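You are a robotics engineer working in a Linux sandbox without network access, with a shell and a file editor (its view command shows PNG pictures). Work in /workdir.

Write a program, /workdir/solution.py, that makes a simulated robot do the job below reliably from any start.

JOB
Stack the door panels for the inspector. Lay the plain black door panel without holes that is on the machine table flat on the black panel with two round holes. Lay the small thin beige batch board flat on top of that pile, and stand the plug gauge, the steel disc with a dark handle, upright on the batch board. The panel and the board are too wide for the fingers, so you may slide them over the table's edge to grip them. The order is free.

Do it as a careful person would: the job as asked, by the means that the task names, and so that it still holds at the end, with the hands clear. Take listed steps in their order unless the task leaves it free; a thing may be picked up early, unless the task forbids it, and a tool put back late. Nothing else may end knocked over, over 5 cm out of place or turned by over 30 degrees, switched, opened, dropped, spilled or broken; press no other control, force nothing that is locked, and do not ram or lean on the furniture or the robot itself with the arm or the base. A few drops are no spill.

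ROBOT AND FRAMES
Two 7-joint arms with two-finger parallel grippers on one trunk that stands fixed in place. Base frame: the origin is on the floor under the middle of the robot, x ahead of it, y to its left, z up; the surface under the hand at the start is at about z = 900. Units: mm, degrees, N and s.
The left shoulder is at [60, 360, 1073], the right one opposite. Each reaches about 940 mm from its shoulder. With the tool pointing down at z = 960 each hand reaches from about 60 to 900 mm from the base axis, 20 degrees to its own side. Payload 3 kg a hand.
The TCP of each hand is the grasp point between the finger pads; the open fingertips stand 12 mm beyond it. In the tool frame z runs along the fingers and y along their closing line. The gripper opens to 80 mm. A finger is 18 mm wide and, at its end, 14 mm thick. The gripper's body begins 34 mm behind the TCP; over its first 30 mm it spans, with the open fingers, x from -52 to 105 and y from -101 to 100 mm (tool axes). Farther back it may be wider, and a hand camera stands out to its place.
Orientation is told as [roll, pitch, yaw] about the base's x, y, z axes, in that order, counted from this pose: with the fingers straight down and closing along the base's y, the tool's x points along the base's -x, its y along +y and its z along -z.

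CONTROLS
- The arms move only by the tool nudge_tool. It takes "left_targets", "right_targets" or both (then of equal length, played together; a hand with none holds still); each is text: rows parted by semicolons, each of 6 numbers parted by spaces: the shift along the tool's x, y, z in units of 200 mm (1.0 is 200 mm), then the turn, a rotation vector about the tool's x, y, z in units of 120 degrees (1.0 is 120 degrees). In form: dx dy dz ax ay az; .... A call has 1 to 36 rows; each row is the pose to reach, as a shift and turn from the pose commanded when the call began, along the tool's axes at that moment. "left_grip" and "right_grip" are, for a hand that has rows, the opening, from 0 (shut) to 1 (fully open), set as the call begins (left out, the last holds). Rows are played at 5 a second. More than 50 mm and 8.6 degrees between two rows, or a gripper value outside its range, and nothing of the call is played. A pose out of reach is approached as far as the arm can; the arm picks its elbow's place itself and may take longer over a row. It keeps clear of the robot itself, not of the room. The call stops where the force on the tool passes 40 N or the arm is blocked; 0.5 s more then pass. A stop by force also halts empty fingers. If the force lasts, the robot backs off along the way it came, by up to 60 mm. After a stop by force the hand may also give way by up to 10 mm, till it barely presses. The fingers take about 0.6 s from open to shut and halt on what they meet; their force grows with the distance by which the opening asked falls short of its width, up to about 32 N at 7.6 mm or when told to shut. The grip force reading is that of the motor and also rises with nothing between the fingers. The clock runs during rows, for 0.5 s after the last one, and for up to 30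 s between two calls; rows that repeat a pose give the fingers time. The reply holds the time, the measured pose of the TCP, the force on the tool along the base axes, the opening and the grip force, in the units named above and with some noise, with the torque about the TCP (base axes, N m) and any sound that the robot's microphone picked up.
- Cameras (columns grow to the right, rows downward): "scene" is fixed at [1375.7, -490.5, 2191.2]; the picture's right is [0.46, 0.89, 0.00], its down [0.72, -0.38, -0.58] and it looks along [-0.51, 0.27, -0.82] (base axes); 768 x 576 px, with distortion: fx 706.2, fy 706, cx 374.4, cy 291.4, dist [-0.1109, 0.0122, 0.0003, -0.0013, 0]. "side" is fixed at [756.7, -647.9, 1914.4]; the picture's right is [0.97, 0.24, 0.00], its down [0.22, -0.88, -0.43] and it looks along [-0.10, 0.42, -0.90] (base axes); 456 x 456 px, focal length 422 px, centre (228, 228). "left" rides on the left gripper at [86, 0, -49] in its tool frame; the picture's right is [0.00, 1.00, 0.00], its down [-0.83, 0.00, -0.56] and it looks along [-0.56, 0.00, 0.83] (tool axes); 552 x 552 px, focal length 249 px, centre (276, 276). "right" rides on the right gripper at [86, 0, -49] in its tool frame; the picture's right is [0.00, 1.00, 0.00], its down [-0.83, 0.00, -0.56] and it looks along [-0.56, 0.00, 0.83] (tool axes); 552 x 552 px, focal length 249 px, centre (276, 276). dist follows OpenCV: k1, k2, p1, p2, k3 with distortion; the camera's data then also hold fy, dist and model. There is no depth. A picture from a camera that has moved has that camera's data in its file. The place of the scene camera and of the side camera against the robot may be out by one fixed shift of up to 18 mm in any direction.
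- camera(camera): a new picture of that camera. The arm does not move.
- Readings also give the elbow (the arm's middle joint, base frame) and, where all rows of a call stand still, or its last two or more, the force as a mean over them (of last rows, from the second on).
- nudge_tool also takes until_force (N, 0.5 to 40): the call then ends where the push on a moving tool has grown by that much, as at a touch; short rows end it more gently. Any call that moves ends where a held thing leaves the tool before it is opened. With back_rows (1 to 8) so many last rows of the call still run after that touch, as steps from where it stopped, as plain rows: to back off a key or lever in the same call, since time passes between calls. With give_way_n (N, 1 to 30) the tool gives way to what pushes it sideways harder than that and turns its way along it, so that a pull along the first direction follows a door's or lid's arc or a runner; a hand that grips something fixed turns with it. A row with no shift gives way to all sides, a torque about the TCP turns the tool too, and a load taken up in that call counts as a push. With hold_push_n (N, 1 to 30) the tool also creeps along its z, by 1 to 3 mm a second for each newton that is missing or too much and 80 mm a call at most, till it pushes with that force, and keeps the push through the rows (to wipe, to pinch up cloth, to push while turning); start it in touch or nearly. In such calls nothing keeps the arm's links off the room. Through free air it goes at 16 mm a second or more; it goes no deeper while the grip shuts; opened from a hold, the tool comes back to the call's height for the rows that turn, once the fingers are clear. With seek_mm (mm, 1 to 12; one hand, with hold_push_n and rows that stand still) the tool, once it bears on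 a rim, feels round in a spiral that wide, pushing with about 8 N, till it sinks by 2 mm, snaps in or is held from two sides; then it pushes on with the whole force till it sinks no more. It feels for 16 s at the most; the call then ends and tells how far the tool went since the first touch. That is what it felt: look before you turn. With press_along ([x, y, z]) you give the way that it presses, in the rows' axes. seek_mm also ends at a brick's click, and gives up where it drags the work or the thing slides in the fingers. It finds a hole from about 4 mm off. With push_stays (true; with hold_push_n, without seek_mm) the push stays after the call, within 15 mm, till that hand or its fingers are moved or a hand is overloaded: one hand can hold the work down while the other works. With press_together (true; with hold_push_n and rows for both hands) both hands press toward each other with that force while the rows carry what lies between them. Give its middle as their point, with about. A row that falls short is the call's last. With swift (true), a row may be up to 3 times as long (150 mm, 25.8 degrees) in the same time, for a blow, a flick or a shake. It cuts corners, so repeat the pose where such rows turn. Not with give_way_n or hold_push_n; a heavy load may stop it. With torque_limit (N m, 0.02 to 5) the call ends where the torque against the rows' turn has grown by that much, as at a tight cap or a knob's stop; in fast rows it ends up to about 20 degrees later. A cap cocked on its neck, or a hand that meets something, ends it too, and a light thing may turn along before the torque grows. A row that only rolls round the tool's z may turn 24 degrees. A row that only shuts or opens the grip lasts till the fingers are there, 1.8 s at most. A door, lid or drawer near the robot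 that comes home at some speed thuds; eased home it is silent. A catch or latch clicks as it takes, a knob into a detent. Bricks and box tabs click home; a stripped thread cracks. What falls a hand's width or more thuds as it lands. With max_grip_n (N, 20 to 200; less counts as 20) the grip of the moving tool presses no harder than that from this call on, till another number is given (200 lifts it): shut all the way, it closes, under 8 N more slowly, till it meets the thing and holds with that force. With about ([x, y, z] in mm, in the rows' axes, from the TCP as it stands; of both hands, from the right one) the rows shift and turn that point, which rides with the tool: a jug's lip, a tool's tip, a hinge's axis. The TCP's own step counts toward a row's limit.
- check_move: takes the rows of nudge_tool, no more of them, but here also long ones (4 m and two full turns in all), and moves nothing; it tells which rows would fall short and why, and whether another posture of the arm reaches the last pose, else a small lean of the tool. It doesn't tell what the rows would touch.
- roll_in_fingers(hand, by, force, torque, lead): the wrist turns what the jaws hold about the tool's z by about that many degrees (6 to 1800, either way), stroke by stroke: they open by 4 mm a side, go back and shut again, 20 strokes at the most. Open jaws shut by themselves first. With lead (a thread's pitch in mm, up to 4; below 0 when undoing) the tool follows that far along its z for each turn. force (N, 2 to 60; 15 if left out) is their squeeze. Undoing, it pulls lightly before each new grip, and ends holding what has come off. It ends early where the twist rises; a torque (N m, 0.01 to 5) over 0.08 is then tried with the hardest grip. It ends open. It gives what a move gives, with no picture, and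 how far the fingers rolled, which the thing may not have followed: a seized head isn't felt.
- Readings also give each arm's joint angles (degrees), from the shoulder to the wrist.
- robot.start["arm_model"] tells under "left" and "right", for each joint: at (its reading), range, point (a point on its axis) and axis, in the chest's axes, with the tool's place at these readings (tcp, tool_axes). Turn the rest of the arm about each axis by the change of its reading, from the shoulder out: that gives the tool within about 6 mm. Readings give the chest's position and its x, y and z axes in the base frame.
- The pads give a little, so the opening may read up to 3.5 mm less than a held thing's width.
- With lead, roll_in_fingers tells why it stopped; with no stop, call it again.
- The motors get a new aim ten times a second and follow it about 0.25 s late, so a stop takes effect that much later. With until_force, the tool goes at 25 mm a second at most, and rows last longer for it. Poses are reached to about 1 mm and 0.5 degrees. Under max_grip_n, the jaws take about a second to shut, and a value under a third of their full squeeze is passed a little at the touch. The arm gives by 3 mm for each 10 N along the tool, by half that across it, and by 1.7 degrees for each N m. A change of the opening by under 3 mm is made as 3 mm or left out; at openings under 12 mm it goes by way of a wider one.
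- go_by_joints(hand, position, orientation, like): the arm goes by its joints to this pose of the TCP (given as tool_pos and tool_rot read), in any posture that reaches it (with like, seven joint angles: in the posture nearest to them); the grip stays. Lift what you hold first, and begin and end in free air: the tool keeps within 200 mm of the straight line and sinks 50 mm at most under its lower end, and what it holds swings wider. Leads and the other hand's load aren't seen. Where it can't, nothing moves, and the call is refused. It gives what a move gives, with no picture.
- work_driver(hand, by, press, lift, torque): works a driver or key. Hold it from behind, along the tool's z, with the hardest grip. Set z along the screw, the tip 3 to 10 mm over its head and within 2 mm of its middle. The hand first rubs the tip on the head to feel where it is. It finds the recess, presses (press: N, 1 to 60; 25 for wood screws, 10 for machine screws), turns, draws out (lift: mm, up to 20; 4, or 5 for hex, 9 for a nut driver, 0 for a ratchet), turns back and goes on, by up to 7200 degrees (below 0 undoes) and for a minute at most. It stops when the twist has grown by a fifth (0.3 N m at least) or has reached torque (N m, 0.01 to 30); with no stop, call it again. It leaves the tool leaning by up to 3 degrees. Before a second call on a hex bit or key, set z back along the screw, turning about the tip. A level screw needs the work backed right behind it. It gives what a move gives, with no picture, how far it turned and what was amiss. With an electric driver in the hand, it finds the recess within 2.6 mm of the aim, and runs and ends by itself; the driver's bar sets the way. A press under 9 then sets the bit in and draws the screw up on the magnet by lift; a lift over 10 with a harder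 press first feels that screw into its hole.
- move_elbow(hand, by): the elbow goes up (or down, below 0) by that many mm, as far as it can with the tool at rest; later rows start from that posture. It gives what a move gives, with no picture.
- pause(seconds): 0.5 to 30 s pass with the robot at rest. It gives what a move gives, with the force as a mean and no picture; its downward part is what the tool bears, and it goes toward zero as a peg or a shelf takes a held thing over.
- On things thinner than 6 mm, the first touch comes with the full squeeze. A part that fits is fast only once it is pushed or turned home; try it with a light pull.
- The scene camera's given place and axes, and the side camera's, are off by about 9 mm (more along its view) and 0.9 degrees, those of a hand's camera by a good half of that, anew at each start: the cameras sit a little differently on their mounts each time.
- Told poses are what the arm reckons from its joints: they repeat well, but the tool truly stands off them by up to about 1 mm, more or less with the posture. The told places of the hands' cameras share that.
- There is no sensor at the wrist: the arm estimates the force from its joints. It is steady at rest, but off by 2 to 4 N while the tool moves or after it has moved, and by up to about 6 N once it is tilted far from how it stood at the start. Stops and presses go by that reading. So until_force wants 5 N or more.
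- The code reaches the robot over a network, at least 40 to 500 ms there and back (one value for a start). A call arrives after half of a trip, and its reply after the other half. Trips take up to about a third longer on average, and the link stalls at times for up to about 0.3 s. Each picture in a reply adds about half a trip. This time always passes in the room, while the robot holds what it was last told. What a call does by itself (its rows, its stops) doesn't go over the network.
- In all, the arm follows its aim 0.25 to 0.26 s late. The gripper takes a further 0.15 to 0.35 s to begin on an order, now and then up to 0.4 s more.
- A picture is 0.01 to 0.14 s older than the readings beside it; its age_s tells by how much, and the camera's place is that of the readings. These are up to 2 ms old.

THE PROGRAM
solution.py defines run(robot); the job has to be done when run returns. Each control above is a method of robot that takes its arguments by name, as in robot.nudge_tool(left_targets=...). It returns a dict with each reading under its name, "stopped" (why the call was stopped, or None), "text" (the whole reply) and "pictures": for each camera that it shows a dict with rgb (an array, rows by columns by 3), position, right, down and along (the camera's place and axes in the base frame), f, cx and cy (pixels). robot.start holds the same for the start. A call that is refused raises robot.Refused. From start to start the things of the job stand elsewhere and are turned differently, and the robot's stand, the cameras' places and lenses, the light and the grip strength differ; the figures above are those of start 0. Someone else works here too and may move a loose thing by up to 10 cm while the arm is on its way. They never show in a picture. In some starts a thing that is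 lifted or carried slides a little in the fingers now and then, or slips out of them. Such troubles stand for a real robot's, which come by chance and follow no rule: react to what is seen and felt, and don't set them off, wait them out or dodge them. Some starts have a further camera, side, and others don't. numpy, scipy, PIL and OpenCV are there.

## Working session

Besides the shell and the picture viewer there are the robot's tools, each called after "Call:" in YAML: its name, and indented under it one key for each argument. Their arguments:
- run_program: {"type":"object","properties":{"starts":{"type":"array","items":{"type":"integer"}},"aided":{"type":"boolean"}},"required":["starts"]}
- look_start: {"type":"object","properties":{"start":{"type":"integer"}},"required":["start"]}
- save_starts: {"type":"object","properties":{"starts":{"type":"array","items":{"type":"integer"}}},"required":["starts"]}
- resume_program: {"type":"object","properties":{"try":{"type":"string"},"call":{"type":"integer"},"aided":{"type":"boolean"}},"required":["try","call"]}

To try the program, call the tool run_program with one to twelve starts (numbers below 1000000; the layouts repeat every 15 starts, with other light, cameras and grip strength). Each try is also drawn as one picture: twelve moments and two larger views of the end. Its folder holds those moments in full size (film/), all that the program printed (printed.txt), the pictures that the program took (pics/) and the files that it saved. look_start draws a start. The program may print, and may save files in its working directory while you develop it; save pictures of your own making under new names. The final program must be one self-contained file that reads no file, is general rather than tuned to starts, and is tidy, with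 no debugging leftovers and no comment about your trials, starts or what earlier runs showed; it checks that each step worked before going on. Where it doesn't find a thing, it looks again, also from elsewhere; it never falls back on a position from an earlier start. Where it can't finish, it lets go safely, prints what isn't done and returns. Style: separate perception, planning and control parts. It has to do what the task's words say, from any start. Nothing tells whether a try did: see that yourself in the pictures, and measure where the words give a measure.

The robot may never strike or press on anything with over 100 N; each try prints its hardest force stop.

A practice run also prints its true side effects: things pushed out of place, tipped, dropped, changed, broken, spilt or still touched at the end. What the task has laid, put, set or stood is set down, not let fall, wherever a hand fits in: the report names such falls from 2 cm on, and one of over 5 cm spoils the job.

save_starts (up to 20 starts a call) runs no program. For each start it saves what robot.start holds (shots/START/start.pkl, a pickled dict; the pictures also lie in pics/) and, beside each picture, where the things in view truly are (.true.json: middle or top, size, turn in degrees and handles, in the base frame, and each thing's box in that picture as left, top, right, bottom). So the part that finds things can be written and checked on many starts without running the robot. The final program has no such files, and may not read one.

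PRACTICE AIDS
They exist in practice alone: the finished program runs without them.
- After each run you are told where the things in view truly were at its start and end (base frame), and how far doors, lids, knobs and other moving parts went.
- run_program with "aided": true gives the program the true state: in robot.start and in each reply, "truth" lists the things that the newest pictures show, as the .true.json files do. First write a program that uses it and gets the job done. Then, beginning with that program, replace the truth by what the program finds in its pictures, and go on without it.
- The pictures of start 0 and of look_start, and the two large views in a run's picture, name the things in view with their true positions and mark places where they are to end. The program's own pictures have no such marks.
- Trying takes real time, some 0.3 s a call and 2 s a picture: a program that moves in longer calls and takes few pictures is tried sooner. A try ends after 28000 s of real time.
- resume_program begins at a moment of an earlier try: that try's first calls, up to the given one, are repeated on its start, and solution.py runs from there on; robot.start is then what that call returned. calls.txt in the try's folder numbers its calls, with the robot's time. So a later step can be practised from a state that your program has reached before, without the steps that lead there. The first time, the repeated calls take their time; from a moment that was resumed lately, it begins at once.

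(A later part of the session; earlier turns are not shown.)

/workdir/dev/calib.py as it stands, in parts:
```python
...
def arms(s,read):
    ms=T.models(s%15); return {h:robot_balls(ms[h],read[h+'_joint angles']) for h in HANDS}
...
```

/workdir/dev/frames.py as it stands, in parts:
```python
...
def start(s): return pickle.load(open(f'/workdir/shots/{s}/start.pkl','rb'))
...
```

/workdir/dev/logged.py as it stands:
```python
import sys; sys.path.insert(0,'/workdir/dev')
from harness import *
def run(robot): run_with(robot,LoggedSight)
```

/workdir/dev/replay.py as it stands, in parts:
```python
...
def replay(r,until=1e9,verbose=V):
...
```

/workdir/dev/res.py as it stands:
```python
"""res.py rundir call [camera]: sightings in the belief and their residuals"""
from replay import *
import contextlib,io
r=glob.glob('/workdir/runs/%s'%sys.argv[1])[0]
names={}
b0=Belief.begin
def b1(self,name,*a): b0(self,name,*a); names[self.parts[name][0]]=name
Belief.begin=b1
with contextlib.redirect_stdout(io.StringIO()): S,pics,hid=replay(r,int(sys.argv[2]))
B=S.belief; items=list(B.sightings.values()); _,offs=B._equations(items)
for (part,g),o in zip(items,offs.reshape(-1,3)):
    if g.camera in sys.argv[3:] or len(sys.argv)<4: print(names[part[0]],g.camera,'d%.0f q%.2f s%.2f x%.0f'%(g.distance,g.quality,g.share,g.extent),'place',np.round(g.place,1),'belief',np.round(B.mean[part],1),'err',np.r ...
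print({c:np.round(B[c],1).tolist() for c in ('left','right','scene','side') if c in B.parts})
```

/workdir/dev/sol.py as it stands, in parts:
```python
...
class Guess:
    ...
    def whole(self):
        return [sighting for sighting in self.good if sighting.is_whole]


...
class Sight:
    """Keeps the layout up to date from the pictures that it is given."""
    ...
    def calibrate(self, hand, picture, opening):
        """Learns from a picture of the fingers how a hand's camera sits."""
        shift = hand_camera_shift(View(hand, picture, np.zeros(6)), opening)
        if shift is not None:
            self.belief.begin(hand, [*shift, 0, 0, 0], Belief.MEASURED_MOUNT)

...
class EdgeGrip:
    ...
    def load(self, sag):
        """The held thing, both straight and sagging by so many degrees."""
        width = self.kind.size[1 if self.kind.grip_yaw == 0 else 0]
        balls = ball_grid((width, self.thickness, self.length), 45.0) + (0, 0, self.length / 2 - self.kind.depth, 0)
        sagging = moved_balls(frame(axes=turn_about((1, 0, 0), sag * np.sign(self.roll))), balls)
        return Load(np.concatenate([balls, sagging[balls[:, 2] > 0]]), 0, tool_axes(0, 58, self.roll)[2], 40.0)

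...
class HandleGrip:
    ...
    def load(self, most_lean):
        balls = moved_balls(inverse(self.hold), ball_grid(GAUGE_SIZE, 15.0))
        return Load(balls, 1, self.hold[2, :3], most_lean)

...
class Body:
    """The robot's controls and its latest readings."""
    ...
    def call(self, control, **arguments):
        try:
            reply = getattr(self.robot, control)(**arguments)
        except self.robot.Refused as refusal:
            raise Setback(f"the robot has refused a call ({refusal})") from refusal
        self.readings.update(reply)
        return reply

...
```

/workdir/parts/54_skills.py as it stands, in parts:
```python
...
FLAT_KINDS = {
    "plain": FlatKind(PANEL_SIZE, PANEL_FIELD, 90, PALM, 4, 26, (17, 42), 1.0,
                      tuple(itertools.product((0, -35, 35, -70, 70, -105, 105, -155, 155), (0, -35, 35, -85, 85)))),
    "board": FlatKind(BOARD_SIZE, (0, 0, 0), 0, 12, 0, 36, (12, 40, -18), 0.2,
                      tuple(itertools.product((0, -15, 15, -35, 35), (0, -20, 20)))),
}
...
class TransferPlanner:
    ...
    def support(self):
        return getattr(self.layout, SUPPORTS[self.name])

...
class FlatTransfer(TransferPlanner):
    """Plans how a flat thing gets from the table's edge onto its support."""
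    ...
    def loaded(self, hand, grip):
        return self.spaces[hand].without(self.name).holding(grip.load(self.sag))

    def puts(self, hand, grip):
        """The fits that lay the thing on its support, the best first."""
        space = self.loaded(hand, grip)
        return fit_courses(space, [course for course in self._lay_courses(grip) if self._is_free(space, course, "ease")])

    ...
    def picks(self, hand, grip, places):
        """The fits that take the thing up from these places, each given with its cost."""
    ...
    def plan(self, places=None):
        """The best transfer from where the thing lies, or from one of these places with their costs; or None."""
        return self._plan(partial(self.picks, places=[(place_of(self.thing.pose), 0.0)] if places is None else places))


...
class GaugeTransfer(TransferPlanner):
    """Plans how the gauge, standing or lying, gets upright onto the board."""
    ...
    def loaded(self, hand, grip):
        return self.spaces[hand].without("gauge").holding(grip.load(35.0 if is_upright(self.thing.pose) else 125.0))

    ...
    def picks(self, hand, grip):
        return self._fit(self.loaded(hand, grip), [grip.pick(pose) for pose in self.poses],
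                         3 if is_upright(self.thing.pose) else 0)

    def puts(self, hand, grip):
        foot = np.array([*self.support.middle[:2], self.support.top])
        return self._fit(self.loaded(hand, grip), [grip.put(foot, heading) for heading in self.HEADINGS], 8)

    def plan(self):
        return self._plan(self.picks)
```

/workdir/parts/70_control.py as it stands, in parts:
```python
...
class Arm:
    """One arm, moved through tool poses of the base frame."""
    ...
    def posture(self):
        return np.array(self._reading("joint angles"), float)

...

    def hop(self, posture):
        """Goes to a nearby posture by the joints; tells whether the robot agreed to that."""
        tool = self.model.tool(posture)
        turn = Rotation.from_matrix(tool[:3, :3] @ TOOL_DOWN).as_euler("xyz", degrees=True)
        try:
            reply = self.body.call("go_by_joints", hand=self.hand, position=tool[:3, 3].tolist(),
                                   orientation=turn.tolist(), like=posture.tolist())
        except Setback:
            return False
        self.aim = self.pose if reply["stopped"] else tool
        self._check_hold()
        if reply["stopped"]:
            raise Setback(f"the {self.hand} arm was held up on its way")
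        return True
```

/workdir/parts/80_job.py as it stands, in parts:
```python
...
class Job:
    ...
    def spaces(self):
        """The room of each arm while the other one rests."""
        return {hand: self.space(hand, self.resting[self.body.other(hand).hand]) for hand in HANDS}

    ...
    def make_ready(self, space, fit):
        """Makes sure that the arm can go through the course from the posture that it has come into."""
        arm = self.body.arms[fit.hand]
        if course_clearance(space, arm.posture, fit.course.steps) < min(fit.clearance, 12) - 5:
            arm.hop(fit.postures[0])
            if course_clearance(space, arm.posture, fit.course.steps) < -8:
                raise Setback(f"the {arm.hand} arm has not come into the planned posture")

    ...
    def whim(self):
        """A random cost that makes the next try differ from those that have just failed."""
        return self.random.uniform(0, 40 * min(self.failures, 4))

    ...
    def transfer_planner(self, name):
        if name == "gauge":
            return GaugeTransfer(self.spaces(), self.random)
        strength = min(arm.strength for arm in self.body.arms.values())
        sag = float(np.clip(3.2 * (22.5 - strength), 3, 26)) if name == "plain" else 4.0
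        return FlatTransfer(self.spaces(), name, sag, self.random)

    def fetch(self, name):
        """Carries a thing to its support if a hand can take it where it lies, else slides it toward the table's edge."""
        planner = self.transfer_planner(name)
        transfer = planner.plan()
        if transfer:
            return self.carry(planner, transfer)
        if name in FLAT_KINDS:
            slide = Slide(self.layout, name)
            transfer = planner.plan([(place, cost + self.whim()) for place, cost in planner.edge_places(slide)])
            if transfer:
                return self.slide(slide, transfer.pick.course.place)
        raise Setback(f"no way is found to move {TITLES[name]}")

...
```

```bash
cd /workdir/dev && python3 - <<'EOF'
import pickle,numpy as np
for r,a,b in (('027_start11',44,57),('027_start6',79,96)):
    log=[e for e in pickle.load(open(f'/workdir/runs/{r}/log.pkl','rb')) if e[0]!='expect']
    for i in range(a,b):
        n,args,rep=log[i]
        if n=='camera': continue
        h=args.get('hand') or ('left' if 'left_targets' in args else 'right')
        print(r,i,n,h,len(args.get(h+'_targets','').split(';')),args.get('like') and np.round(args['like']).tolist(),rep and (rep['time_s'],np.round(rep[h+'_joint angles']).tolist(),np.round(rep[h+'_tool_pos']).tolist()))
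EOF
```

```text
027_start11 46 nudge_tool left 18 None (107.2, [-88.0, -72.0, 24.0, 133.0, 18.0, 106.0, -76.0], [248.0, 486.0, 1283.0])
027_start11 47 go_by_joints left 1 [-84.0, -64.0, 17.0, 135.0, 11.0, 99.0, -54.0] (108.7, [-79.0, -62.0, 15.0, 135.0, 9.0, 99.0, -50.0], [208.0, 545.0, 1276.0])
027_start11 48 nudge_tool left 10 None (111.5, [-104.0, -51.0, 10.0, 139.0, 7.0, 90.0, -20.0], [70.0, 648.0, 1228.0])
027_start11 49 go_by_joints left 1 [-100.0, -45.0, 0.0, 140.0, 0.0, 85.0, 0.0] (113.0, [-97.0, -45.0, -2.0, 140.0, -1.0, 85.0, 2.0], [6.0, 668.0, 1196.0])
027_start11 50 nudge_tool right 5 None (114.8, [-83.0, -30.0, 9.0, 125.0, -2.0, 77.0, 0.0], [173.0, -765.0, 1243.0])
027_start11 51 go_by_joints right 1 [-91.0, -32.0, 32.0, 121.0, 5.0, 75.0, -7.0] (117.2, [-91.0, -32.0, 32.0, 121.0, 5.0, 75.0, -7.0], [318.0, -727.0, 1254.0])
027_start11 52 nudge_tool right 8 None (119.7, [-79.0, -25.0, 56.0, 114.0, 1.0, 70.0, -8.0], [548.0, -538.0, 1219.0])
027_start11 53 go_by_joints right 1 [-88.0, -33.0, 78.0, 110.0, 14.0, 68.0, -19.0] (122.0, [-87.0, -31.0, 78.0, 110.0, 11.0, 67.0, -17.0], [625.0, -375.0, 1170.0])
027_start11 54 nudge_tool right 21 None (127.8, [-81.0, -38.0, 131.0, 96.0, 30.0, 61.0, -36.0], [407.0, 212.0, 960.0])
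027_start11 55 go_by_joints right 1 [-84.0, -35.0, 140.0, 95.0, 26.0, 59.0, -35.0] (128.8, [-82.0, -37.0, 137.0, 95.0, 29.0, 59.0, -36.0], [371.0, 238.0, 952.0])
027_start11 56 go_by_joints right 1 [-84.0, -35.0, 140.0, 95.0, 26.0, 59.0, -35.0] (129.8, [-82.0, -37.0, 136.0, 95.0, 28.0, 60.0, -36.0], [370.0, 239.0, 952.0])
027_start6 81 nudge_tool left 9 None (182.6, [-85.0, -74.0, 36.0, 124.0, 22.0, 106.0, -99.0], [342.0, 414.0, 1297.0])
027_start6 82 go_by_joints left 1 [-79.0, -64.0, 30.0, 127.0, 13.0, 100.0, -76.0] (184.4, [-74.0, -62.0, 28.0, 127.0, 10.0, 99.0, -72.0], [306.0, 485.0, 1302.0])
027_start6 83 nudge_tool left 10 None (187.3, [-99.0, -57.0, 19.0, 133.0, 11.0, 94.0, -44.0], [170.0, 618.0, 1274.0])
027_start6 84 go_by_joints left 1 [-95.0, -50.0, 7.0, 137.0, 3.0, 89.0, -19.0] (189.0, [-92.0, -50.0, 6.0, 137.0, 2.0, 89.0, -18.0], [89.0, 655.0, 1240.0])
027_start6 85 nudge_tool left 5 None (190.9, [-104.0, -45.0, 2.0, 140.0, 2.0, 85.0, -2.0], [6.0, 667.0, 1196.0])
027_start6 86 go_by_joints right 1 [-75.0, -26.0, -0.0, 132.0, -8.0, 80.0, 10.0] (193.3, [-73.0, -26.0, -2.0, 132.0, -8.0, 80.0, 11.0], [136.0, -751.0, 1156.0])
027_start6 87 go_by_joints right 1 [-48.0, -21.0, 2.0, 133.0, -16.0, 79.0, 21.0] (195.2, [-47.0, -20.0, 1.0, 133.0, -16.0, 79.0, 21.0], [303.0, -679.0, 1110.0])
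027_start6 88 go_by_joints right 1 [-27.0, -16.0, 5.0, 135.0, -22.0, 79.0, 29.0] (197.6, [-26.0, -16.0, 4.0, 135.0, -22.0, 79.0, 29.0], [400.0, -574.0, 1077.0])
027_start6 89 go_by_joints right 1 [-5.0, -12.0, 7.0, 136.0, -29.0, 78.0, 37.0] (199.3, [-6.0, -12.0, 8.0, 136.0, -29.0, 78.0, 37.0], [455.0, -437.0, 1045.0])
027_start6 90 go_by_joints right 1 [16.0, -8.0, 10.0, 138.0, -35.0, 78.0, 45.0] (201.2, [14.0, -8.0, 11.0, 138.0, -35.0, 78.0, 45.0], [456.0, -291.0, 1016.0])
027_start6 91 go_by_joints right 1 [37.0, -4.0, 12.0, 139.0, -41.0, 77.0, 53.0] (202.9, [34.0, -4.0, 15.0, 139.0, -41.0, 78.0, 53.0], [404.0, -154.0, 987.0])
027_start6 92 nudge_tool right 14 None (207.3, [61.0, 31.0, 22.0, 122.0, -98.0, 90.0, 54.0], [333.0, 154.0, 917.0])
027_start6 93 go_by_joints right 1 [49.0, 44.0, 39.0, 115.0, -120.0, 102.0, 55.0] (208.9, [51.0, 43.0, 37.0, 116.0, -118.0, 101.0, 55.0], [312.0, 224.0, 909.0])
027_start6 94 go_by_joints right 1 [49.0, 44.0, 39.0, 115.0, -120.0, 102.0, 55.0] (210.0, [51.0, 43.0, 36.0, 115.0, -118.0, 101.0, 55.0], [312.0, 225.0, 909.0])
```

```bash
cd /workdir && sed -n 1,270p parts/54_skills.py
```

```text
# ======================================================================================
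# Planning: sliding, gripping and laying flat things
# ======================================================================================

HOVER = 24.0                # fingers begin and end a slide this far over the thing


@dataclass(frozen=True)
class FlatKind:
    """How a panel or a board is handled."""
    size: tuple
    field: tuple            # length, width and depth of its sunken field
    grip_yaw: float         # the fingers point this far off its long axis
    depth: float            # the gripped edge lies this far behind the TCP
    push: float             # the palm pushes it this far, to be sure of that depth
    release_tilt: float     # the least tilt at which the shut hand clears what it is laid on
    shortfalls: tuple       # by how much its far edge may be landed short of its place, the best first
    turn_cost: float        # of each degree by which it is laid askew
    press_places: tuple     # where it may be pressed, from its middle

    def top_at(self, point):
        """The height over its middle of what a fingertip meets at this point; None near an edge or a step."""
        place = np.abs(point[:2])
        beyond_field = (place - np.array(self.field[:2]) / 2).max()
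        if (np.array(self.size[:2]) / 2 - place).min() < 14 or (self.field[2] and abs(beyond_field) < 13):
            return None
        return self.size[2] / 2 - self.field[2] * (beyond_field < 0)


FLAT_KINDS = {
    "plain": FlatKind(PANEL_SIZE, PANEL_FIELD, 90, PALM, 4, 26, (17, 42), 1.0,
                      tuple(itertools.product((0, -35, 35, -70, 70, -105, 105, -155, 155), (0, -35, 35, -85, 85)))),
    "board": FlatKind(BOARD_SIZE, (0, 0, 0), 0, 12, 0, 36, (12, 40, -18), 0.2,
                      tuple(itertools.product((0, -15, 15, -35, 35), (0, -20, 20)))),
}


def placed(thing, place):
    """The thing lying flat at a place (x, y, yaw), at the same height."""
    return Block(flat_frame(place[0], place[1], thing.middle[2], place[2]), thing.size)


def rim_balls(size):
    balls = ball_grid(size, 20.0)
    return balls[(np.abs(balls[:, :2]) + balls[:, 3:] > np.array(size[:2]) / 2 - 1).any(1)]


def pinches(kind):
    """An upright hand has a panel's frame between its fingers, one of them in the sunken field."""
    x, y = (np.array(kind.size[:2]) + kind.field[:2]) / 4
    rims = [((along, y), 0) for along in (0, -50, 50, -100, 100)] + [((x, along), 90) for along in (0, -35, 35)]
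    for (place, heading), side, flip in itertools.product(rims, (1, -1), (0, 180)):
        axes = tool_axes(heading + flip, 90, 0)
        middle = np.array([*place, 0]) * side
        inner = middle - axes[:, 1] * np.sign(middle @ axes[:, 1]) * (FULL_OPENING + FINGER_THICKNESS) / 2
        yield frame(middle + (kind.top_at(inner) + FINGERTIP) * UP, axes), middle, inner, 0.0


def presses(kind):
    """Both fingertips of an upright hand press on the thing."""
    for place, heading in itertools.product(kind.press_places, range(0, 360, 30)):
        axes, middle = tool_axes(heading, 90, 0), np.array([*place, 0])
        tops = {kind.top_at(middle + side * axes[:, 1] * (PRESS.opening + FINGER_THICKNESS) / 2) for side in (1, -1)}
        if len(tops) == 1 and None not in tops:
            yield frame(middle + (tops.pop() + FINGERTIP) * UP, axes), middle, middle, np.linalg.norm(place) / 3


def leans(kind):
    """A slanting hand presses on the thing with the lowest corner of one fingertip."""
    corners = np.array([(x, y * (FULL_OPENING / 2 + FINGER_THICKNESS), FINGERTIP) for x in (-9, 9) for y in (-1, 1)])
    for heading, (pitch, roll), side in itertools.product(range(0, 360, 30), ((40, 165), (58, 155), (68, 90)), (1, -1)):
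        axes = tool_axes(heading, pitch, roll * side)
        tip = min(corners @ axes.T, key=lambda corner: corner[2]) + 1.5 * UP
        for point in np.column_stack([kind.press_places, np.zeros(len(kind.press_places))]):
            if (top := kind.top_at(point)) is not None:
                yield frame(point + top * UP - tip, axes), point, point, np.linalg.norm(point) / 10 + (90 - pitch) / 5


@dataclass(frozen=True)
class Manner:
    """A way to put the hand on a flat thing in order to slide it."""
    touches: object         # gives tool poses in the thing's frame, where they draw it and press it, and their costs
    opening: float
    turns: bool             # whether it can turn the thing as well
    longest_lever: float    # it bears the torque of the thing's friction at so many mm
    sink: float             # the hand is sent this far below the top that it presses on


PINCH = Manner(pinches, FULL_OPENING, True, 330, 0.0)
PRESS = Manner(presses, 66.0, True, 95, 5.5)
LEAN = Manner(leans, FULL_OPENING, False, 40, 6.0)


class Slide:
    """Plans how a flat thing is slid over the table or over its support."""

    STEP = np.array([20.0, 20.0, 5.0])
    TURN_COST = 1.5         # a degree counts as so many mm

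    def __init__(self, layout, name, support=None):
        self.layout, self.name, self.kind, self.support = layout, name, FLAT_KINDS[name], support
        self.thing = getattr(layout, name)
        under = ("table",) if support is None else ("table", "bored", support)
        self.around = Obstacles.of(layout, under + (name,), gauge_margin=26)
        self.rim = rim_balls(self.thing.size)
        self.start = place_of(self.thing.pose)

    def poses(self, places):
        return place_frames(places) @ rest_of(self.thing.pose)

    def inside(self, points):
        """How far points are inside the part of what the thing lies on where it cannot tip off."""
        if self.support is None:
            return self.layout.depth_of(points) - 21
        support = getattr(self.layout, self.support)
        return (np.array(support.size[:2]) / 2 - 25 - np.abs(apply(inverse(support.pose), points)[:, :2])).min(1)

    def gaps(self, places):
        """How far the thing keeps from other things, and its middle inside what it lies on."""
        poses = self.poses(places)
        return np.array([self.around.clearance_of(self.rim, poses) - 14, self.inside(poses[:, :3, 3])])

    def _is_free(self, places):
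        return (self.gaps(places) >= np.minimum(self.gaps(self.start[None]), 0) - 1).all(0)

    @cached_property
    def _lattice(self):
        """A lattice of places round the start, with the cost of getting to each and the place before it."""
        depth = int(self.layout.depth_of(self.thing.middle) // self.STEP[0])
        shape, first = (max(depth, 12) + 8, 57, 36), (max(depth, 0) + 1, 28, 0)
        cells = np.indices(shape).reshape(3, -1).T
        places = self.start + ((cells - first) * self.STEP) @ self.layout.machine[:3, :3].T
        free = self._is_free(places)
        numbers, links = np.arange(len(cells)).reshape(shape), []
        for move in np.array(list(itertools.product((-1, 0, 1), repeat=3))):
            ends = np.roll(numbers, -move, (0, 1, 2)).ravel()
            usable = free & free[ends] & (cells[ends, :2] == cells[:, :2] + move[:2]).all(1) & move.any()
            cost = math.hypot(*move[:2]) * self.STEP[0] + abs(move[2]) * self.STEP[2] * self.TURN_COST
            links.append((np.full(usable.sum(), cost), numbers.ravel()[usable], ends[usable]))
        costs, starts, ends = map(np.concatenate, zip(*links))
        return places, *csgraph.dijkstra(csr_matrix((costs, (starts, ends)), (len(cells),) * 2),
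                                         indices=numbers[first], return_predecessors=True)

    def _nearest_node(self, goal):
        """The node of the lattice from which a goal place is best reached, and the cost of all the way."""
        places, costs, _ = self._lattice
        distances = np.linalg.norm(places[:, :2] - goal[:2], axis=1)
        costs = np.where((distances < 1.5 * self.STEP[0]) & (np.abs(wrap(places[:, 2] - goal[2], 180)) < 2.6),
                         costs + 1.2 * distances, np.inf)
        return costs.argmin(), costs.min()

    def cost(self, goal):
        return self._nearest_node(goal)[1] if self._is_free(goal[None])[0] else np.inf

    def way(self, goal):
        """The way to a goal place in short steps, as rows of x, y and yaw; None if there is none."""
        (places, _, before), (node, cost) = self._lattice, self._nearest_node(goal)
        if cost == np.inf:
            return None
        corners = [goal]
        while node >= 0:
            corners.append(places[node])
            node = before[node]
        corners = np.array(corners[::-1])
        corners[:, 2] = np.unwrap(corners[:, 2], period=180)
        kept = [0]
        while kept[-1] < len(corners) - 1:
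            kept.append(next(later for later in range(len(corners) - 1, kept[-1], -1) if later == kept[-1] + 1
                             or self._is_free(subdivide(corners[[kept[-1], later]], self.STEP)).all()))
        return subdivide(corners[kept], self.STEP)

    def sidesteps(self, goal):
        """Short straight ways in all directions, for when no hand can begin the way to the goal."""
        ends = [self.start + 90 * heading_vector(heading) for heading in range(0, 360, 45)]
        ways = [subdivide([self.start, end], self.STEP) for end in ends]
        ways = [way[:leading(self._is_free(way))] for way in ways]
        return sorted((way for way in ways if len(way) > 2), key=lambda way: np.linalg.norm(way[-1, :2] - goal[:2]))

    def strokes(self, space, places):
        """Fits that slide the thing along the way, or along as much of it as the arm can, the best first."""
        headings = unit(np.diff(places[:, :2], axis=0) + 1e-9)
        shifting = places[:1 + leading(headings @ headings[0] > 0.9)] * (1, 1, 0) + (0, 0, places[0, 2])
        shifting = shifting[:leading(self._is_free(shifting))]
        fits = self._strokes(space, PINCH if self.kind.field[2] else PRESS, places, places)
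        if len(shifting) > 1 and np.linalg.norm(shifting[-1] - shifting[0]) > 8:
            fits += self._strokes(space, LEAN, shifting, places)
        return sorted(fits, key=lambda fit: fit.cost)

    def _shares_left(self, places, way):
        """How much of a way is still to go at each of the places, which are taken for its first ones."""
        lengths = np.concatenate([[0], np.cumsum(np.linalg.norm(np.diff(way[:, :2], axis=0), axis=1))])
        left = lengths[-1] - lengths[:len(places)] + self.TURN_COST * np.abs(way[-1, 2] - places[:, 2])
        return np.where(left < 4, 0.0, left / max(left[0], 1))

    def _strokes(self, space, manner, places, way, most=60):
        poses, clear = self.poses(places), space.without(self.name)
        holds, drawn, pressed, costs = map(np.array, zip(*manner.touches(self.kind)))
        drawn, pressed = ball_middles(poses, drawn), ball_middles(poses, pressed)
        corners = ball_middles(poses, apply(inverse(self.thing.pose), self.thing.outline()))
        drags = unit(np.diff(corners, axis=0) + 1e-9) / 4
        levers = np.abs(np.cross(corners[1:], drags).sum(1)[:, None] - np.cross(drawn[1:], drags.sum(1)[:, None]))[..., 2].T
        behind = np.maximum(0, (poses[0, :3, 3] - drawn[0]) @ drags[0].sum(0))
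        inside = self.inside(pressed.reshape(-1, 3)).reshape(len(places), -1).T >= -6
        usable = (levers[:, 0] <= manner.longest_lever) & inside[:, 0] & (manner.turns | (behind <= 40))
        holds, levers, inside = holds[usable], levers[usable], inside[usable]
        if not len(holds):
            return []
        costs = (costs + behind / 8)[usable] + levers.mean(1) / 3
        touching = poses @ holds[:, None]
        hovering = frame(HOVER * UP) @ touching
        gaps = np.min([
            clear.room.clearance_of(np.concatenate([HAND_BALLS, WRIST_BALLS]), hovering.reshape(-1, 4, 4)),
            self.around.clearance_of(hand_balls(manner.opening), touching.reshape(-1, 4, 4))], axis=0)
        gaps = np.minimum.accumulate(gaps.reshape(len(holds), -1), axis=1)
        free = gaps >= 7
        free[:, 1:] &= (levers <= manner.longest_lever) & (inside[:, 1:] | (manner is PINCH))
        left = self._shares_left(places, way)
        costs = costs[:, None] + (left > 0) * (250 - 200 * np.sqrt(np.maximum(0, 1 - left)))
        costs[~np.logical_and.accumulate(free, axis=1) | (np.arange(len(places)) == 0)] = np.inf
        hopes = (costs + tightness(gaps)).min(1)
        chosen = np.argsort(hopes)[:np.isfinite(hopes).sum()]
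        chosen = np.concatenate([chosen[:most], chosen[most::max(1, len(chosen) // most)]])
        source, postures = starting_postures(clear, hovering[chosen, 0], 4)
        paths, clearances = clear.follow(postures, np.concatenate([hovering[:, :1], touching], axis=1)[chosen[source]])
        fits = []
        for hold, path, clearance in zip(chosen[source], paths, np.minimum(clearances[:, 1:], gaps[chosen[source]])):
            last = np.argmin(costs[hold] + tightness(clearance))
            if np.isfinite(costs[hold, last]) and clearance[last] >= 6:
                course = Course({"hover": [hovering[hold, 0]], "touch": [touching[hold, 0]],
                                 "slide": list(touching[hold, 1:last + 1]), "leave": [hovering[hold, last]]},
                                costs[hold, last], manner.opening, manner)
                fits.append(Fit(space.hand, course, path[:last + 2], clearance[last]))
        if not fits:
            return []
        _, lifted = clear.follow(np.array([fit.postures[-1] for fit in fits]),
                                 np.array([fit.course.legs["leave"] for fit in fits]))
        return [replace(fit, clearance=min(fit.clearance, gap)) for fit, (gap,) in zip(fits, lifted) if gap >= 3]


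@dataclass(frozen=True)
class EdgeGrip:
    """How a flat thing sits in fingers that came level at the middle of one of its edges.

    A bed is a flat frame under the thing's middle whose x points along the fingers.
    """
    kind: FlatKind
    roll: float
    tilt: float             # at which it is carried

    @property
    def length(self):
        return self.kind.size[0 if self.kind.grip_yaw == 0 else 1]

    @property
    def thickness(self):
        return self.kind.size[2]

    def _axes(self, bed, pitch):
        axes = tool_axes(heading_of(bed[:3, 0]), pitch, self.roll)
        return axes, axes[:, 1] * np.sign(self.roll), axes[:, 2]

    def holding(self, bed, tilt):
        """The shut hand's pose when the thing is tilted about its far lower edge."""
        axes, above, ahead = self._axes(bed, tilt)
        return frame(apply(bed, (self.length / 2, 0, 0)) - (self.length - self.kind.depth) * ahead
                     + self.thickness / 2 * above, axes)

    def bearing(self, bed, rise, pitch, insertion):
        """The open hand's pose when the near edge rests on the lower finger, so far from its tip."""
        axes, above, ahead = self._axes(bed, pitch)
```

```bash
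cd /workdir && sed -n 270,520p parts/54_skills.py
```

```text
        axes, above, ahead = self._axes(bed, pitch)
        edge = apply(bed, (self.length / 2 - math.sqrt(self.length ** 2 - rise ** 2), 0, rise))
        return frame(edge + FULL_OPENING / 2 * above + (insertion - FINGERTIP) * ahead, axes)

    def load(self, sag):
        """The held thing, both straight and sagging by so many degrees."""
        width = self.kind.size[1 if self.kind.grip_yaw == 0 else 0]
        balls = ball_grid((width, self.thickness, self.length), 45.0) + (0, 0, self.length / 2 - self.kind.depth, 0)
        sagging = moved_balls(frame(axes=turn_about((1, 0, 0), sag * np.sign(self.roll))), balls)
        return Load(np.concatenate([balls, sagging[balls[:, 2] > 0]]), 0, tool_axes(0, 58, self.roll)[2], 40.0)

    def headroom(self, sag):
        """By how much the thing is lifted so that its far edge is well clear, even if it sags."""
        sines = np.sin(np.radians([self.tilt, min(90.0, self.tilt + sag)]))
        return 40 + (self.length - self.kind.depth) * (sines[1] - sines[0])

    def pick(self, bed, sag):
        """Reaches in at an overhanging edge, tilts the thing on its far edge and lifts it."""
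        bed = bed @ frame((self.kind.push, 0, 0))
        level = self.holding(bed, 0)
        tilting = [self.holding(bed, tilt) for tilt in subdivide([0, self.tilt], 7.0)[1:]]
        return Course({"ready": [backed_off(level, self.kind.depth + FINGERTIP + 22)], "reach": [level],
                       "tilt": tilting, "lift": [shifted(tilting[-1], self.headroom(sag) * UP)]})

    def lay(self, bed, sag, last_pitch=54.0):
        """Sets the far edge down, lowers the near one on the open hand's finger and draws that out."""
        low = self.kind.release_tilt
        lowering = [self.holding(bed, tilt) for tilt in subdivide([self.tilt, low], 7.0)]
        drop = math.asin((FULL_OPENING - self.thickness) / 2 / self.length)
        opened = (self.length * math.sin(math.radians(low) - drop), low, self.kind.depth + FINGERTIP - 2)
        sine, cosine = math.sin(math.radians(last_pitch)), math.cos(math.radians(last_pitch))
        last = (3 + 14 * cosine + 14 * sine, last_pitch, 14)
        halfway = (np.array(opened) + last) / 2 + (0, (last_pitch - low) / 4, 0)
        easing = [self.bearing(bed, *state) for state in subdivide([opened, halfway, last], (15, 7, 15))[1:]]
        drawn = shifted(easing[-1], -38 * bed[:3, 0])
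        return Course({"above": [shifted(lowering[0], self.headroom(sag) * UP)], "land": lowering, "ease": easing,
                       "draw": [drawn], "leave": [shifted(drawn, 45 * UP - 8 * bed[:3, 0])]},
                      outcome=bed @ flat_frame(last[2], 0, self.thickness / 2, self.kind.grip_yaw))


def bed_of(thing, heading):
    return flat_frame(*thing.middle[:2], thing.middle[2] - thing.size[2] / 2, heading)


@dataclass
class Transfer:
    """How one hand takes a thing up and puts it down; a way to carry it between the two is known."""
    grip: object
    pick: Fit
    way: np.ndarray
    put: Fit


# Ever more lenient searches for a way to carry: added cost, fits tried, clearance wanted, rounds.
CARRY_TRIALS = ((0, 6, 20, 4), (20, 16, 15, 8), (50, 30, 10, 20), (130, 60, 10, 30), (200, 60, 5, 30))


def spread_out(fits, leeway, count):
    """Up to so many of the sorted fits that cost at most leeway more than the best."""
    good = [fit for fit in fits if fit.cost <= fits[0].cost + leeway]
    return good[::math.ceil(len(good) / count)]


def plan_transfer(choices, random):
    """The best transfer that has a way to carry the thing, or None.

    Each choice is a grip, the space of an arm that holds the thing so, and the fits that pick it
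    and put it down.
    """
    trials = []
    for (grip, space, picks, puts), (penalty, count, wanted, rounds) in itertools.product(choices, CARRY_TRIALS):
        if picks and puts:
            some = [spread_out(fits, 6 + penalty, count) for fits in (picks, puts)]
            trials.append((picks[0].cost + puts[0].cost + penalty, grip, space, *some, wanted, rounds))
    for _, grip, space, picks, puts, wanted, rounds in sorted(trials, key=lambda trial: trial[0]):
        found = Router(space, [fit.postures[-1] for fit in picks], [fit.postures[0] for fit in puts],
                       wanted, random).find(rounds)
        if found:
            return Transfer(grip, picks[found[1]], found[0], puts[found[2]])
    return None


class TransferPlanner:
    """Plans how a thing gets onto its support; spaces gives the room of each arm."""

    def __init__(self, spaces, name, random):
        self.spaces, self.name, self.random = spaces, name, random
        self.thing = getattr(self.layout, name)

    @property
    def layout(self):
        return next(iter(self.spaces.values())).layout

    @property
    def support(self):
        return getattr(self.layout, SUPPORTS[self.name])

    def in_spaces(self, spaces):
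        """This planner for a layout that has changed since."""
        planner = copy.copy(self)
        planner.spaces = spaces
        return planner

    def _plan(self, picks_of):
        choices = []
        for hand, grip in itertools.product(self.spaces, self.grips):
            picks = picks_of(hand, grip)
            choices.append((grip, self.loaded(hand, grip), picks, self.puts(hand, grip) if picks else []))
        return plan_transfer(choices, self.random)


class FlatTransfer(TransferPlanner):
    """Plans how a flat thing gets from the table's edge onto its support."""

    def __init__(self, spaces, name, sag, random):
        super().__init__(spaces, name, random)
        self.kind, self.sag = FLAT_KINDS[name], sag
        self.grips = [EdgeGrip(self.kind, roll, tilt) for tilt in (50, self.kind.release_tilt + 4) for roll in (90, -90)]

    def loaded(self, hand, grip):
        return self.spaces[hand].without(self.name).holding(grip.load(self.sag))

    def puts(self, hand, grip):
        """The fits that lay the thing on its support, the best first."""
        space = self.loaded(hand, grip)
        return fit_courses(space, [course for course in self._lay_courses(grip) if self._is_free(space, course, "ease")])

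    def _lay_courses(self, grip):
        recess = PANEL_RECESS if self.name == "board" else 0.0
        askews = (0, -10, 10, -22, 22, -35, 35, -50, 50, -70, 70, 90)
        for side, askew, short in itertools.product((0, 180), askews, self.kind.shortfalls):
            heading = self.support.yaw + self.kind.grip_yaw + side + askew
            bed = flat_frame(*self.support.middle[:2], self.support.top - recess, heading) @ frame((-short, 0, 0))
            course = grip.lay(bed, self.sag)
            course.cost = (abs(short - self.kind.shortfalls[0]) + (50 - grip.tilt) / 2
                           + self.kind.turn_cost * (abs(askew) + 12 * (askew != 0)))
            yield course

    @staticmethod
    def _is_free(space, course, let_go_in=None):
        """Whether the hand is free all along the course, and the load while it is held."""
        held = itertools.takewhile(lambda name: name != let_go_in, course.legs)
        poses = np.array([pose for name in held for pose in course.legs[name] if name != "ready"])
        standing = Obstacles.of(space.layout, ("table", "bored", "plain", "board"))
        return space.hand_clearance(course.steps).min() >= 0.5 and standing.clearance_of(space.load.balls, poses).min() >= 6

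    def picks(self, hand, grip, places):
        """The fits that take the thing up from these places, each given with its cost."""
        space = self.loaded(hand, grip)
        courses = []
        for place, cost in places:
            heading = self.layout.inward + wrap(place[2] + self.kind.grip_yaw - self.layout.inward, 180)
            course = grip.pick(bed_of(placed(self.thing, place), heading), self.sag)
            course.place, course.cost = place, cost
            if self._is_free(space, course):
                courses.append(course)
        return fit_courses(space, courses)

    def edge_places(self, slide):
        """Places with their costs to which the thing can be slid and where it overhangs enough for a finger."""
        reach = self.grips[0].length / 2 - self.kind.depth - self.kind.push - FINGERTIP
        along = apply(inverse(self.layout.machine), self.thing.middle)[1]
        places = []
        for slant, shift in itertools.product((0, -15, 15, -30, 30, -42, 42), range(-450, 451, 45)):
            inside = reach * math.cos(math.radians(slant)) - 9 * abs(math.sin(math.radians(slant))) - 15
            place = np.array([*apply(self.layout.machine, (inside, along + shift, 0))[:2],
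                              self.layout.inward + slant + self.kind.grip_yaw])
            places.append((place, slide.cost(place) / 8 + slant ** 2 / 60))
        return [(place, cost) for place, cost in places if cost < np.inf]

    def plan(self, places=None):
        """The best transfer from where the thing lies, or from one of these places with their costs; or None."""
        return self._plan(partial(self.picks, places=[(place_of(self.thing.pose), 0.0)] if places is None else places))


# ======================================================================================
# Planning: the gauge
# ======================================================================================

@dataclass(frozen=True)
class HandleGrip:
    """How the gauge sits in fingers that close level across its handle."""
    pitch: float            # of the fingers when the gauge is upright
    roll: float
    short: float = 0.0      # the TCP stops this far before the handle's axis,
    below_top: float = 22.0  # and so far under its top
    thickness = 20.0

    @property
    def hold(self):
        """The tool's pose in the frame of the gauge's middle."""
        height = GAUGE_SIZE[2] / 2 - self.below_top
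        return backed_off(frame((0, 0, height), tool_axes(0, self.pitch, self.roll)), self.short)

    def load(self, most_lean):
        balls = moved_balls(inverse(self.hold), ball_grid(GAUGE_SIZE, 15.0))
        return Load(balls, 1, self.hold[2, :3], most_lean)

    def pick(self, gauge_pose):
        grasp = gauge_pose @ self.hold
        raised = shifted(grasp, 6 * UP)
        return Course({"ready": [backed_off(grasp, 58)], "reach": [grasp], "lift": [raised, backed_off(raised, 35)]},
                      (90 - self.pitch) / 4)

    def put(self, foot, heading):
        outcome = flat_frame(*(foot + GAUGE_SIZE[2] / 2 * UP), heading)
        standing = outcome @ self.hold
        return Course({"above": [shifted(standing, 35 * UP)], "land": [standing], "leave": [backed_off(standing, 62)]},
                      outcome=outcome)


class GaugeTransfer(TransferPlanner):
    """Plans how the gauge, standing or lying, gets upright onto the board."""

    HEADINGS = range(0, 360, 20)

    def __init__(self, spaces, random):
        super().__init__(spaces, "gauge", random)
        if is_upright(self.thing.pose):
            self.grips = [HandleGrip(*numbers) for numbers in (
                (90, 0), (70, 0), (56, 0), (48, 0), (68, 180), (45, 180), (20, 180), (10, 180, 3, 20), (4, 180, 3, 15))]
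            self.poses = [flat_frame(*self.thing.middle, heading) for heading in self.HEADINGS]
        else:
            self.grips = [HandleGrip(pitch, 180, 6.0) for pitch in (20, 12)]
            axis = self.thing.pose[:3, 2]
            level = unit(np.cross(UP, axis))
            self.poses = [frame(self.thing.middle, np.column_stack([np.cross(level, axis), level, axis]))]

    def loaded(self, hand, grip):
        return self.spaces[hand].without("gauge").holding(grip.load(35.0 if is_upright(self.thing.pose) else 125.0))

    @staticmethod
    def _fit(space, courses, least):
        gaps = [space.hand_clearance(course.steps).min() for course in courses]
        return fit_courses(space, [replace(course, cost=course.cost + max(0.0, AMPLE - gap))
                                   for course, gap in zip(courses, gaps) if gap >= least], most=5)

    def picks(self, hand, grip):
        return self._fit(self.loaded(hand, grip), [grip.pick(pose) for pose in self.poses],
                         3 if is_upright(self.thing.pose) else 0)

    def puts(self, hand, grip):
        foot = np.array([*self.support.middle[:2], self.support.top])
        return self._fit(self.loaded(hand, grip), [grip.put(foot, heading) for heading in self.HEADINGS], 8)

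    def plan(self):
        return self._plan(self.picks)
```

```bash
cd /workdir && sed -n 56,60p runs/027_start11/calls.txt | cut -c1-160; cat > solution.py <<'EOF'
import sys; sys.path.insert(0,'/workdir/dev')
from harness import *
def run(robot):
    import pickle
    s0=pickle.load(open('/workdir/shots/11/start.pkl','rb')); robot.start={**s0,**robot.start}
    b=Body(robot); a=b.arms['right']; want=np.array([-84.0, -35.0, 140.0, 95.0, 26.0, 59.0, -35.0])
    log=[e for e in pickle.load(open('/workdir/runs/027_start11/log.pkl','rb')) if e[0]!='expect']; args=log[56][1]; want=np.array(args['like'])
    print(np.round(a.posture-want,1)); d=want-a.posture
    for k in (0.5,1,1.5,2,3,4,0,-1,-2):
        b.call('go_by_joints',**{**args,'like':(want+k*d).tolist()}); print(k,np.round(a.posture-want,1),np.round(b.readings['right_elbow']))
    for by in (-5,-5,10):
        b.call('move_elbow',hand='right',by=by); print('elbow',by,np.round(a.posture-want,1),np.round(b.readings['right_elbow']))
EOF
```

```text
56 129.8 s go_by_joints
57 130.0 s camera
58 130.4 s camera
59 136.7 s go_by_joints
60 138.2 s go_by_joints
```

Call:
resume_program:
  try: "027_start11"
  call: 56
  aided: true

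```text
start 11: the program ran to its end; ended at 142 s after 12 calls; force stops 0; side effects: none; picture: runs/028_start11/film.png
truly, at the start (base frame, mm): door panel middle [560.0, 481.0, 909.0], turned -98.0 degrees; bored door panel middle [645.0, -176.0, 909.0], turned 101.0 degrees; batch board middle [538.0, -471.0, 903.0], turned 23.0 degrees; plug gauge middle [642.0, 191.0, 938.0], turned -99.0 degrees; second cup bit middle [496.0, 409.0, 1102.0], turned to 0.0 degrees (shut 0.0, open 360.0); second boring head middle [494.0, 409.0, 1290.0], slid to -0.0 (shut 0.0, open 192.0); bore button middle [904.0, -5.0, 1085.0], slid to -0.0 (shut 0.0, open 5.0); motor start button middle [904.0, -80.0, 1085.0], slid to -0.0 (shut 0.0, open 5.0); motor stop button middle [904.0, -150.0, 1085.0], slid to -0.0 (shut 0.0, open 5.0)
truly, at the end (base frame, mm): door panel middle [472.0, 328.0, 909.0], turned -97.0 degrees; bored door panel middle [645.0, -176.0, 909.0], turned 101.0 degrees; batch board middle [538.0, -471.0, 903.0], turned 23.0 degrees; plug gauge middle [642.0, 191.0, 938.0], turned -99.0 degrees; second cup bit middle [496.0, 409.0, 1102.0], turned to 0.0 degrees (shut 0.0, open 360.0); second boring head middle [494.0, 409.0, 1290.0], slid to -0.0 (shut 0.0, open 192.0)
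truly, parts that move: second cup bit turns from 0 (shut) to 360 (open) degrees: 0 at the start, 0 to 0 on the way, 0 at the end; second boring head slides from 0 (shut) to 192 (open) mm: -0 at the start, -0 to -0 on the way, -0 at the end; bore button slides from 0 (shut) to 5 (open) mm: -0 at the start, -0 to -0 on the way, -0 at the end; motor start button slides from 0 (shut) to 5 (open) mm: -0 at the start, -0 to -0 on the way, -0 at the end; motor stop button slides from 0 (shut) to 5 (open) mm: -0 at the start, -0 to -0 on the way, -0 at the end; first boring head slides from 0 (shut) to 192 (open) mm: -0 at the start, -0 to -0 on the way, -0 at the end; first cup bit turns from 0 (shut) to 360 (open) degrees: 0 at the start, 0 to 0 on the way, 0 at the end; hinge arm turns from 0 (shut) to 100 (open) degrees: -0 at the start, -0 to -0 on the way, -0 at the end
[ 2.7 -1.5 -3.6 -0.1  2.7  0.7 -1.3]
0.5 [ 1.5 -0.8 -1.9 -0.1  1.4  0.3 -0.6] [  85. -119. 1292.]
1 [ 0.3 -0.1 -0.3  0.1  0.2 -0.1  0.1] [  88. -121. 1294.]
1.5 [-1.   0.4  1.2  0.1 -1.1 -0.4  0.8] [  92. -123. 1295.]
2 [-2.2  1.1  2.9  0.3 -2.4 -0.8  1.5] [  95. -125. 1297.]
3 [-7.2  2.9  9.1  0.5 -6.8 -1.9  4. ] [ 108. -132. 1302.]
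4 [-7.1  2.9  9.1  0.5 -6.7 -1.9  4. ] [ 108. -131. 1301.]
0 [ 2.2 -1.3 -3.  -0.1  2.5  0.6 -1.2] [  83. -117. 1290.]
-1 [ 4.3 -2.6 -5.9 -0.3  4.8  1.4 -2.5] [  76. -114. 1287.]
-2 [ 5.7 -3.5 -7.8 -0.4  6.4  2.  -3.4] [  72. -111. 1284.]
elbow -5 [ 5.7 -3.5 -7.8 -0.4  6.4  2.  -3.3] [  72. -111. 1284.]
elbow -5 [ 5.7 -3.5 -7.8 -0.4  6.4  2.  -3.3] [  72. -111. 1284.]
elbow 10 [ 1.5 -0.8 -2.1 -0.   1.7  0.3 -0.7] [  85. -119. 1292.]
```

```bash
cd /workdir && python3 - <<'EOF'
def sub(f,a,b):
    s=open(f).read(); assert s.count(a)==1,(f,a,s.count(a)); open(f,'w').write(s.replace(a,b))
f='parts/70_control.py'
sub(f,'''    def hop(self, posture):
        """Goes to a nearby posture by the joints; tells whether the robot agreed to that."""
''','''    def settle(self, posture):
        """Takes up a nearby posture closely: where the elbow falls short of it, the arm is sent as far beyond."""
        if self.hop(posture) and 1.5 < np.abs(posture - self.posture).max() < 10:
            self.hop(posture, beyond=posture - self.posture)

    def hop(self, posture, beyond=0.0):
        """Goes to a nearby posture by the joints; tells whether the robot agreed to that."""
''')
sub(f,'like=posture.tolist())','like=(posture + beyond).tolist())')
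f='parts/80_job.py'
sub(f,'arm.hop(fit.postures[0])','arm.settle(fit.postures[0])')
sub(f,'GaugeTransfer(self.spaces(), self.random)','GaugeTransfer(self.spaces(), self.random, self.whim)')
sub(f,'FlatTransfer(self.spaces(), name, sag, self.random)','FlatTransfer(self.spaces(), name, sag, self.random, self.whim)')
sub(f,'''        transfer = planner.plan()
        if transfer:
''','''        transfer = None if name in FLAT_KINDS and self.whim() > 80 else planner.plan()
        if transfer:
''')
f='parts/54_skills.py'
sub(f,'''    """Plans how a thing gets onto its support; spaces gives the room of each arm."""

    def __init__(self, spaces, name, random):
        self.spaces, self.name, self.random = spaces, name, random
''','''    """Plans how a thing gets onto its support."""

    def __init__(self, spaces, name, random, whim):
        """spaces gives the room of each arm, and whim a random cost for each choice."""
        self.spaces, self.name, self.random, self.whim = spaces, name, random, whim
''')
sub(f,'''            choices.append((grip, self.loaded(hand, grip), picks, self.puts(hand, grip) if picks else []))
''','''            choices.append((self.whim(), grip, self.loaded(hand, grip), picks, self.puts(hand, grip) if picks else []))
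''')
sub(f,'''    Each choice is a grip, the space of an arm that holds the thing so, and the fits that pick it
    and put it down.
''','''    Each choice is a cost, a grip, the space of an arm that holds the thing so, and the fits that
    pick it and put it down.
''')
sub(f,'for (grip, space, picks, puts), (penalty,','for (cost, grip, space, picks, puts), (penalty,')
sub(f,'trials.append((picks[0].cost','trials.append((cost + picks[0].cost')
sub(f,'''sag, random):
        super().__init__(spaces, name, random)''','''sag, random, whim):
        super().__init__(spaces, name, random, whim)''')
sub(f,'''spaces, random):
        super().__init__(spaces, "gauge", random)''','''spaces, random, whim):
        super().__init__(spaces, "gauge", random, whim)''')
EOF
python3 build.py lib; cp dev/logged.py solution.py
cat > dev/brief.sh <<'EOF'
#!/bin/bash
# only the troubles in a run's notes
for d in "$@"; do echo "== $d $(grep strength $d/notes.txt | cut -c1-30) $(ls $d/pics | grep -c side | sed 's/^0$/noside/;s/^[0-9]*$//')"; grep -E "Setback|MOVED|stopped|refused| !|Trace|Error|Not done|square|pull_down|put_back|deliver|sound|heard|reach| \?" $d/notes.txt | cut -c1-${W:-150}; done
EOF
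chmod +x dev/brief.sh
```

```text
(no output)
```

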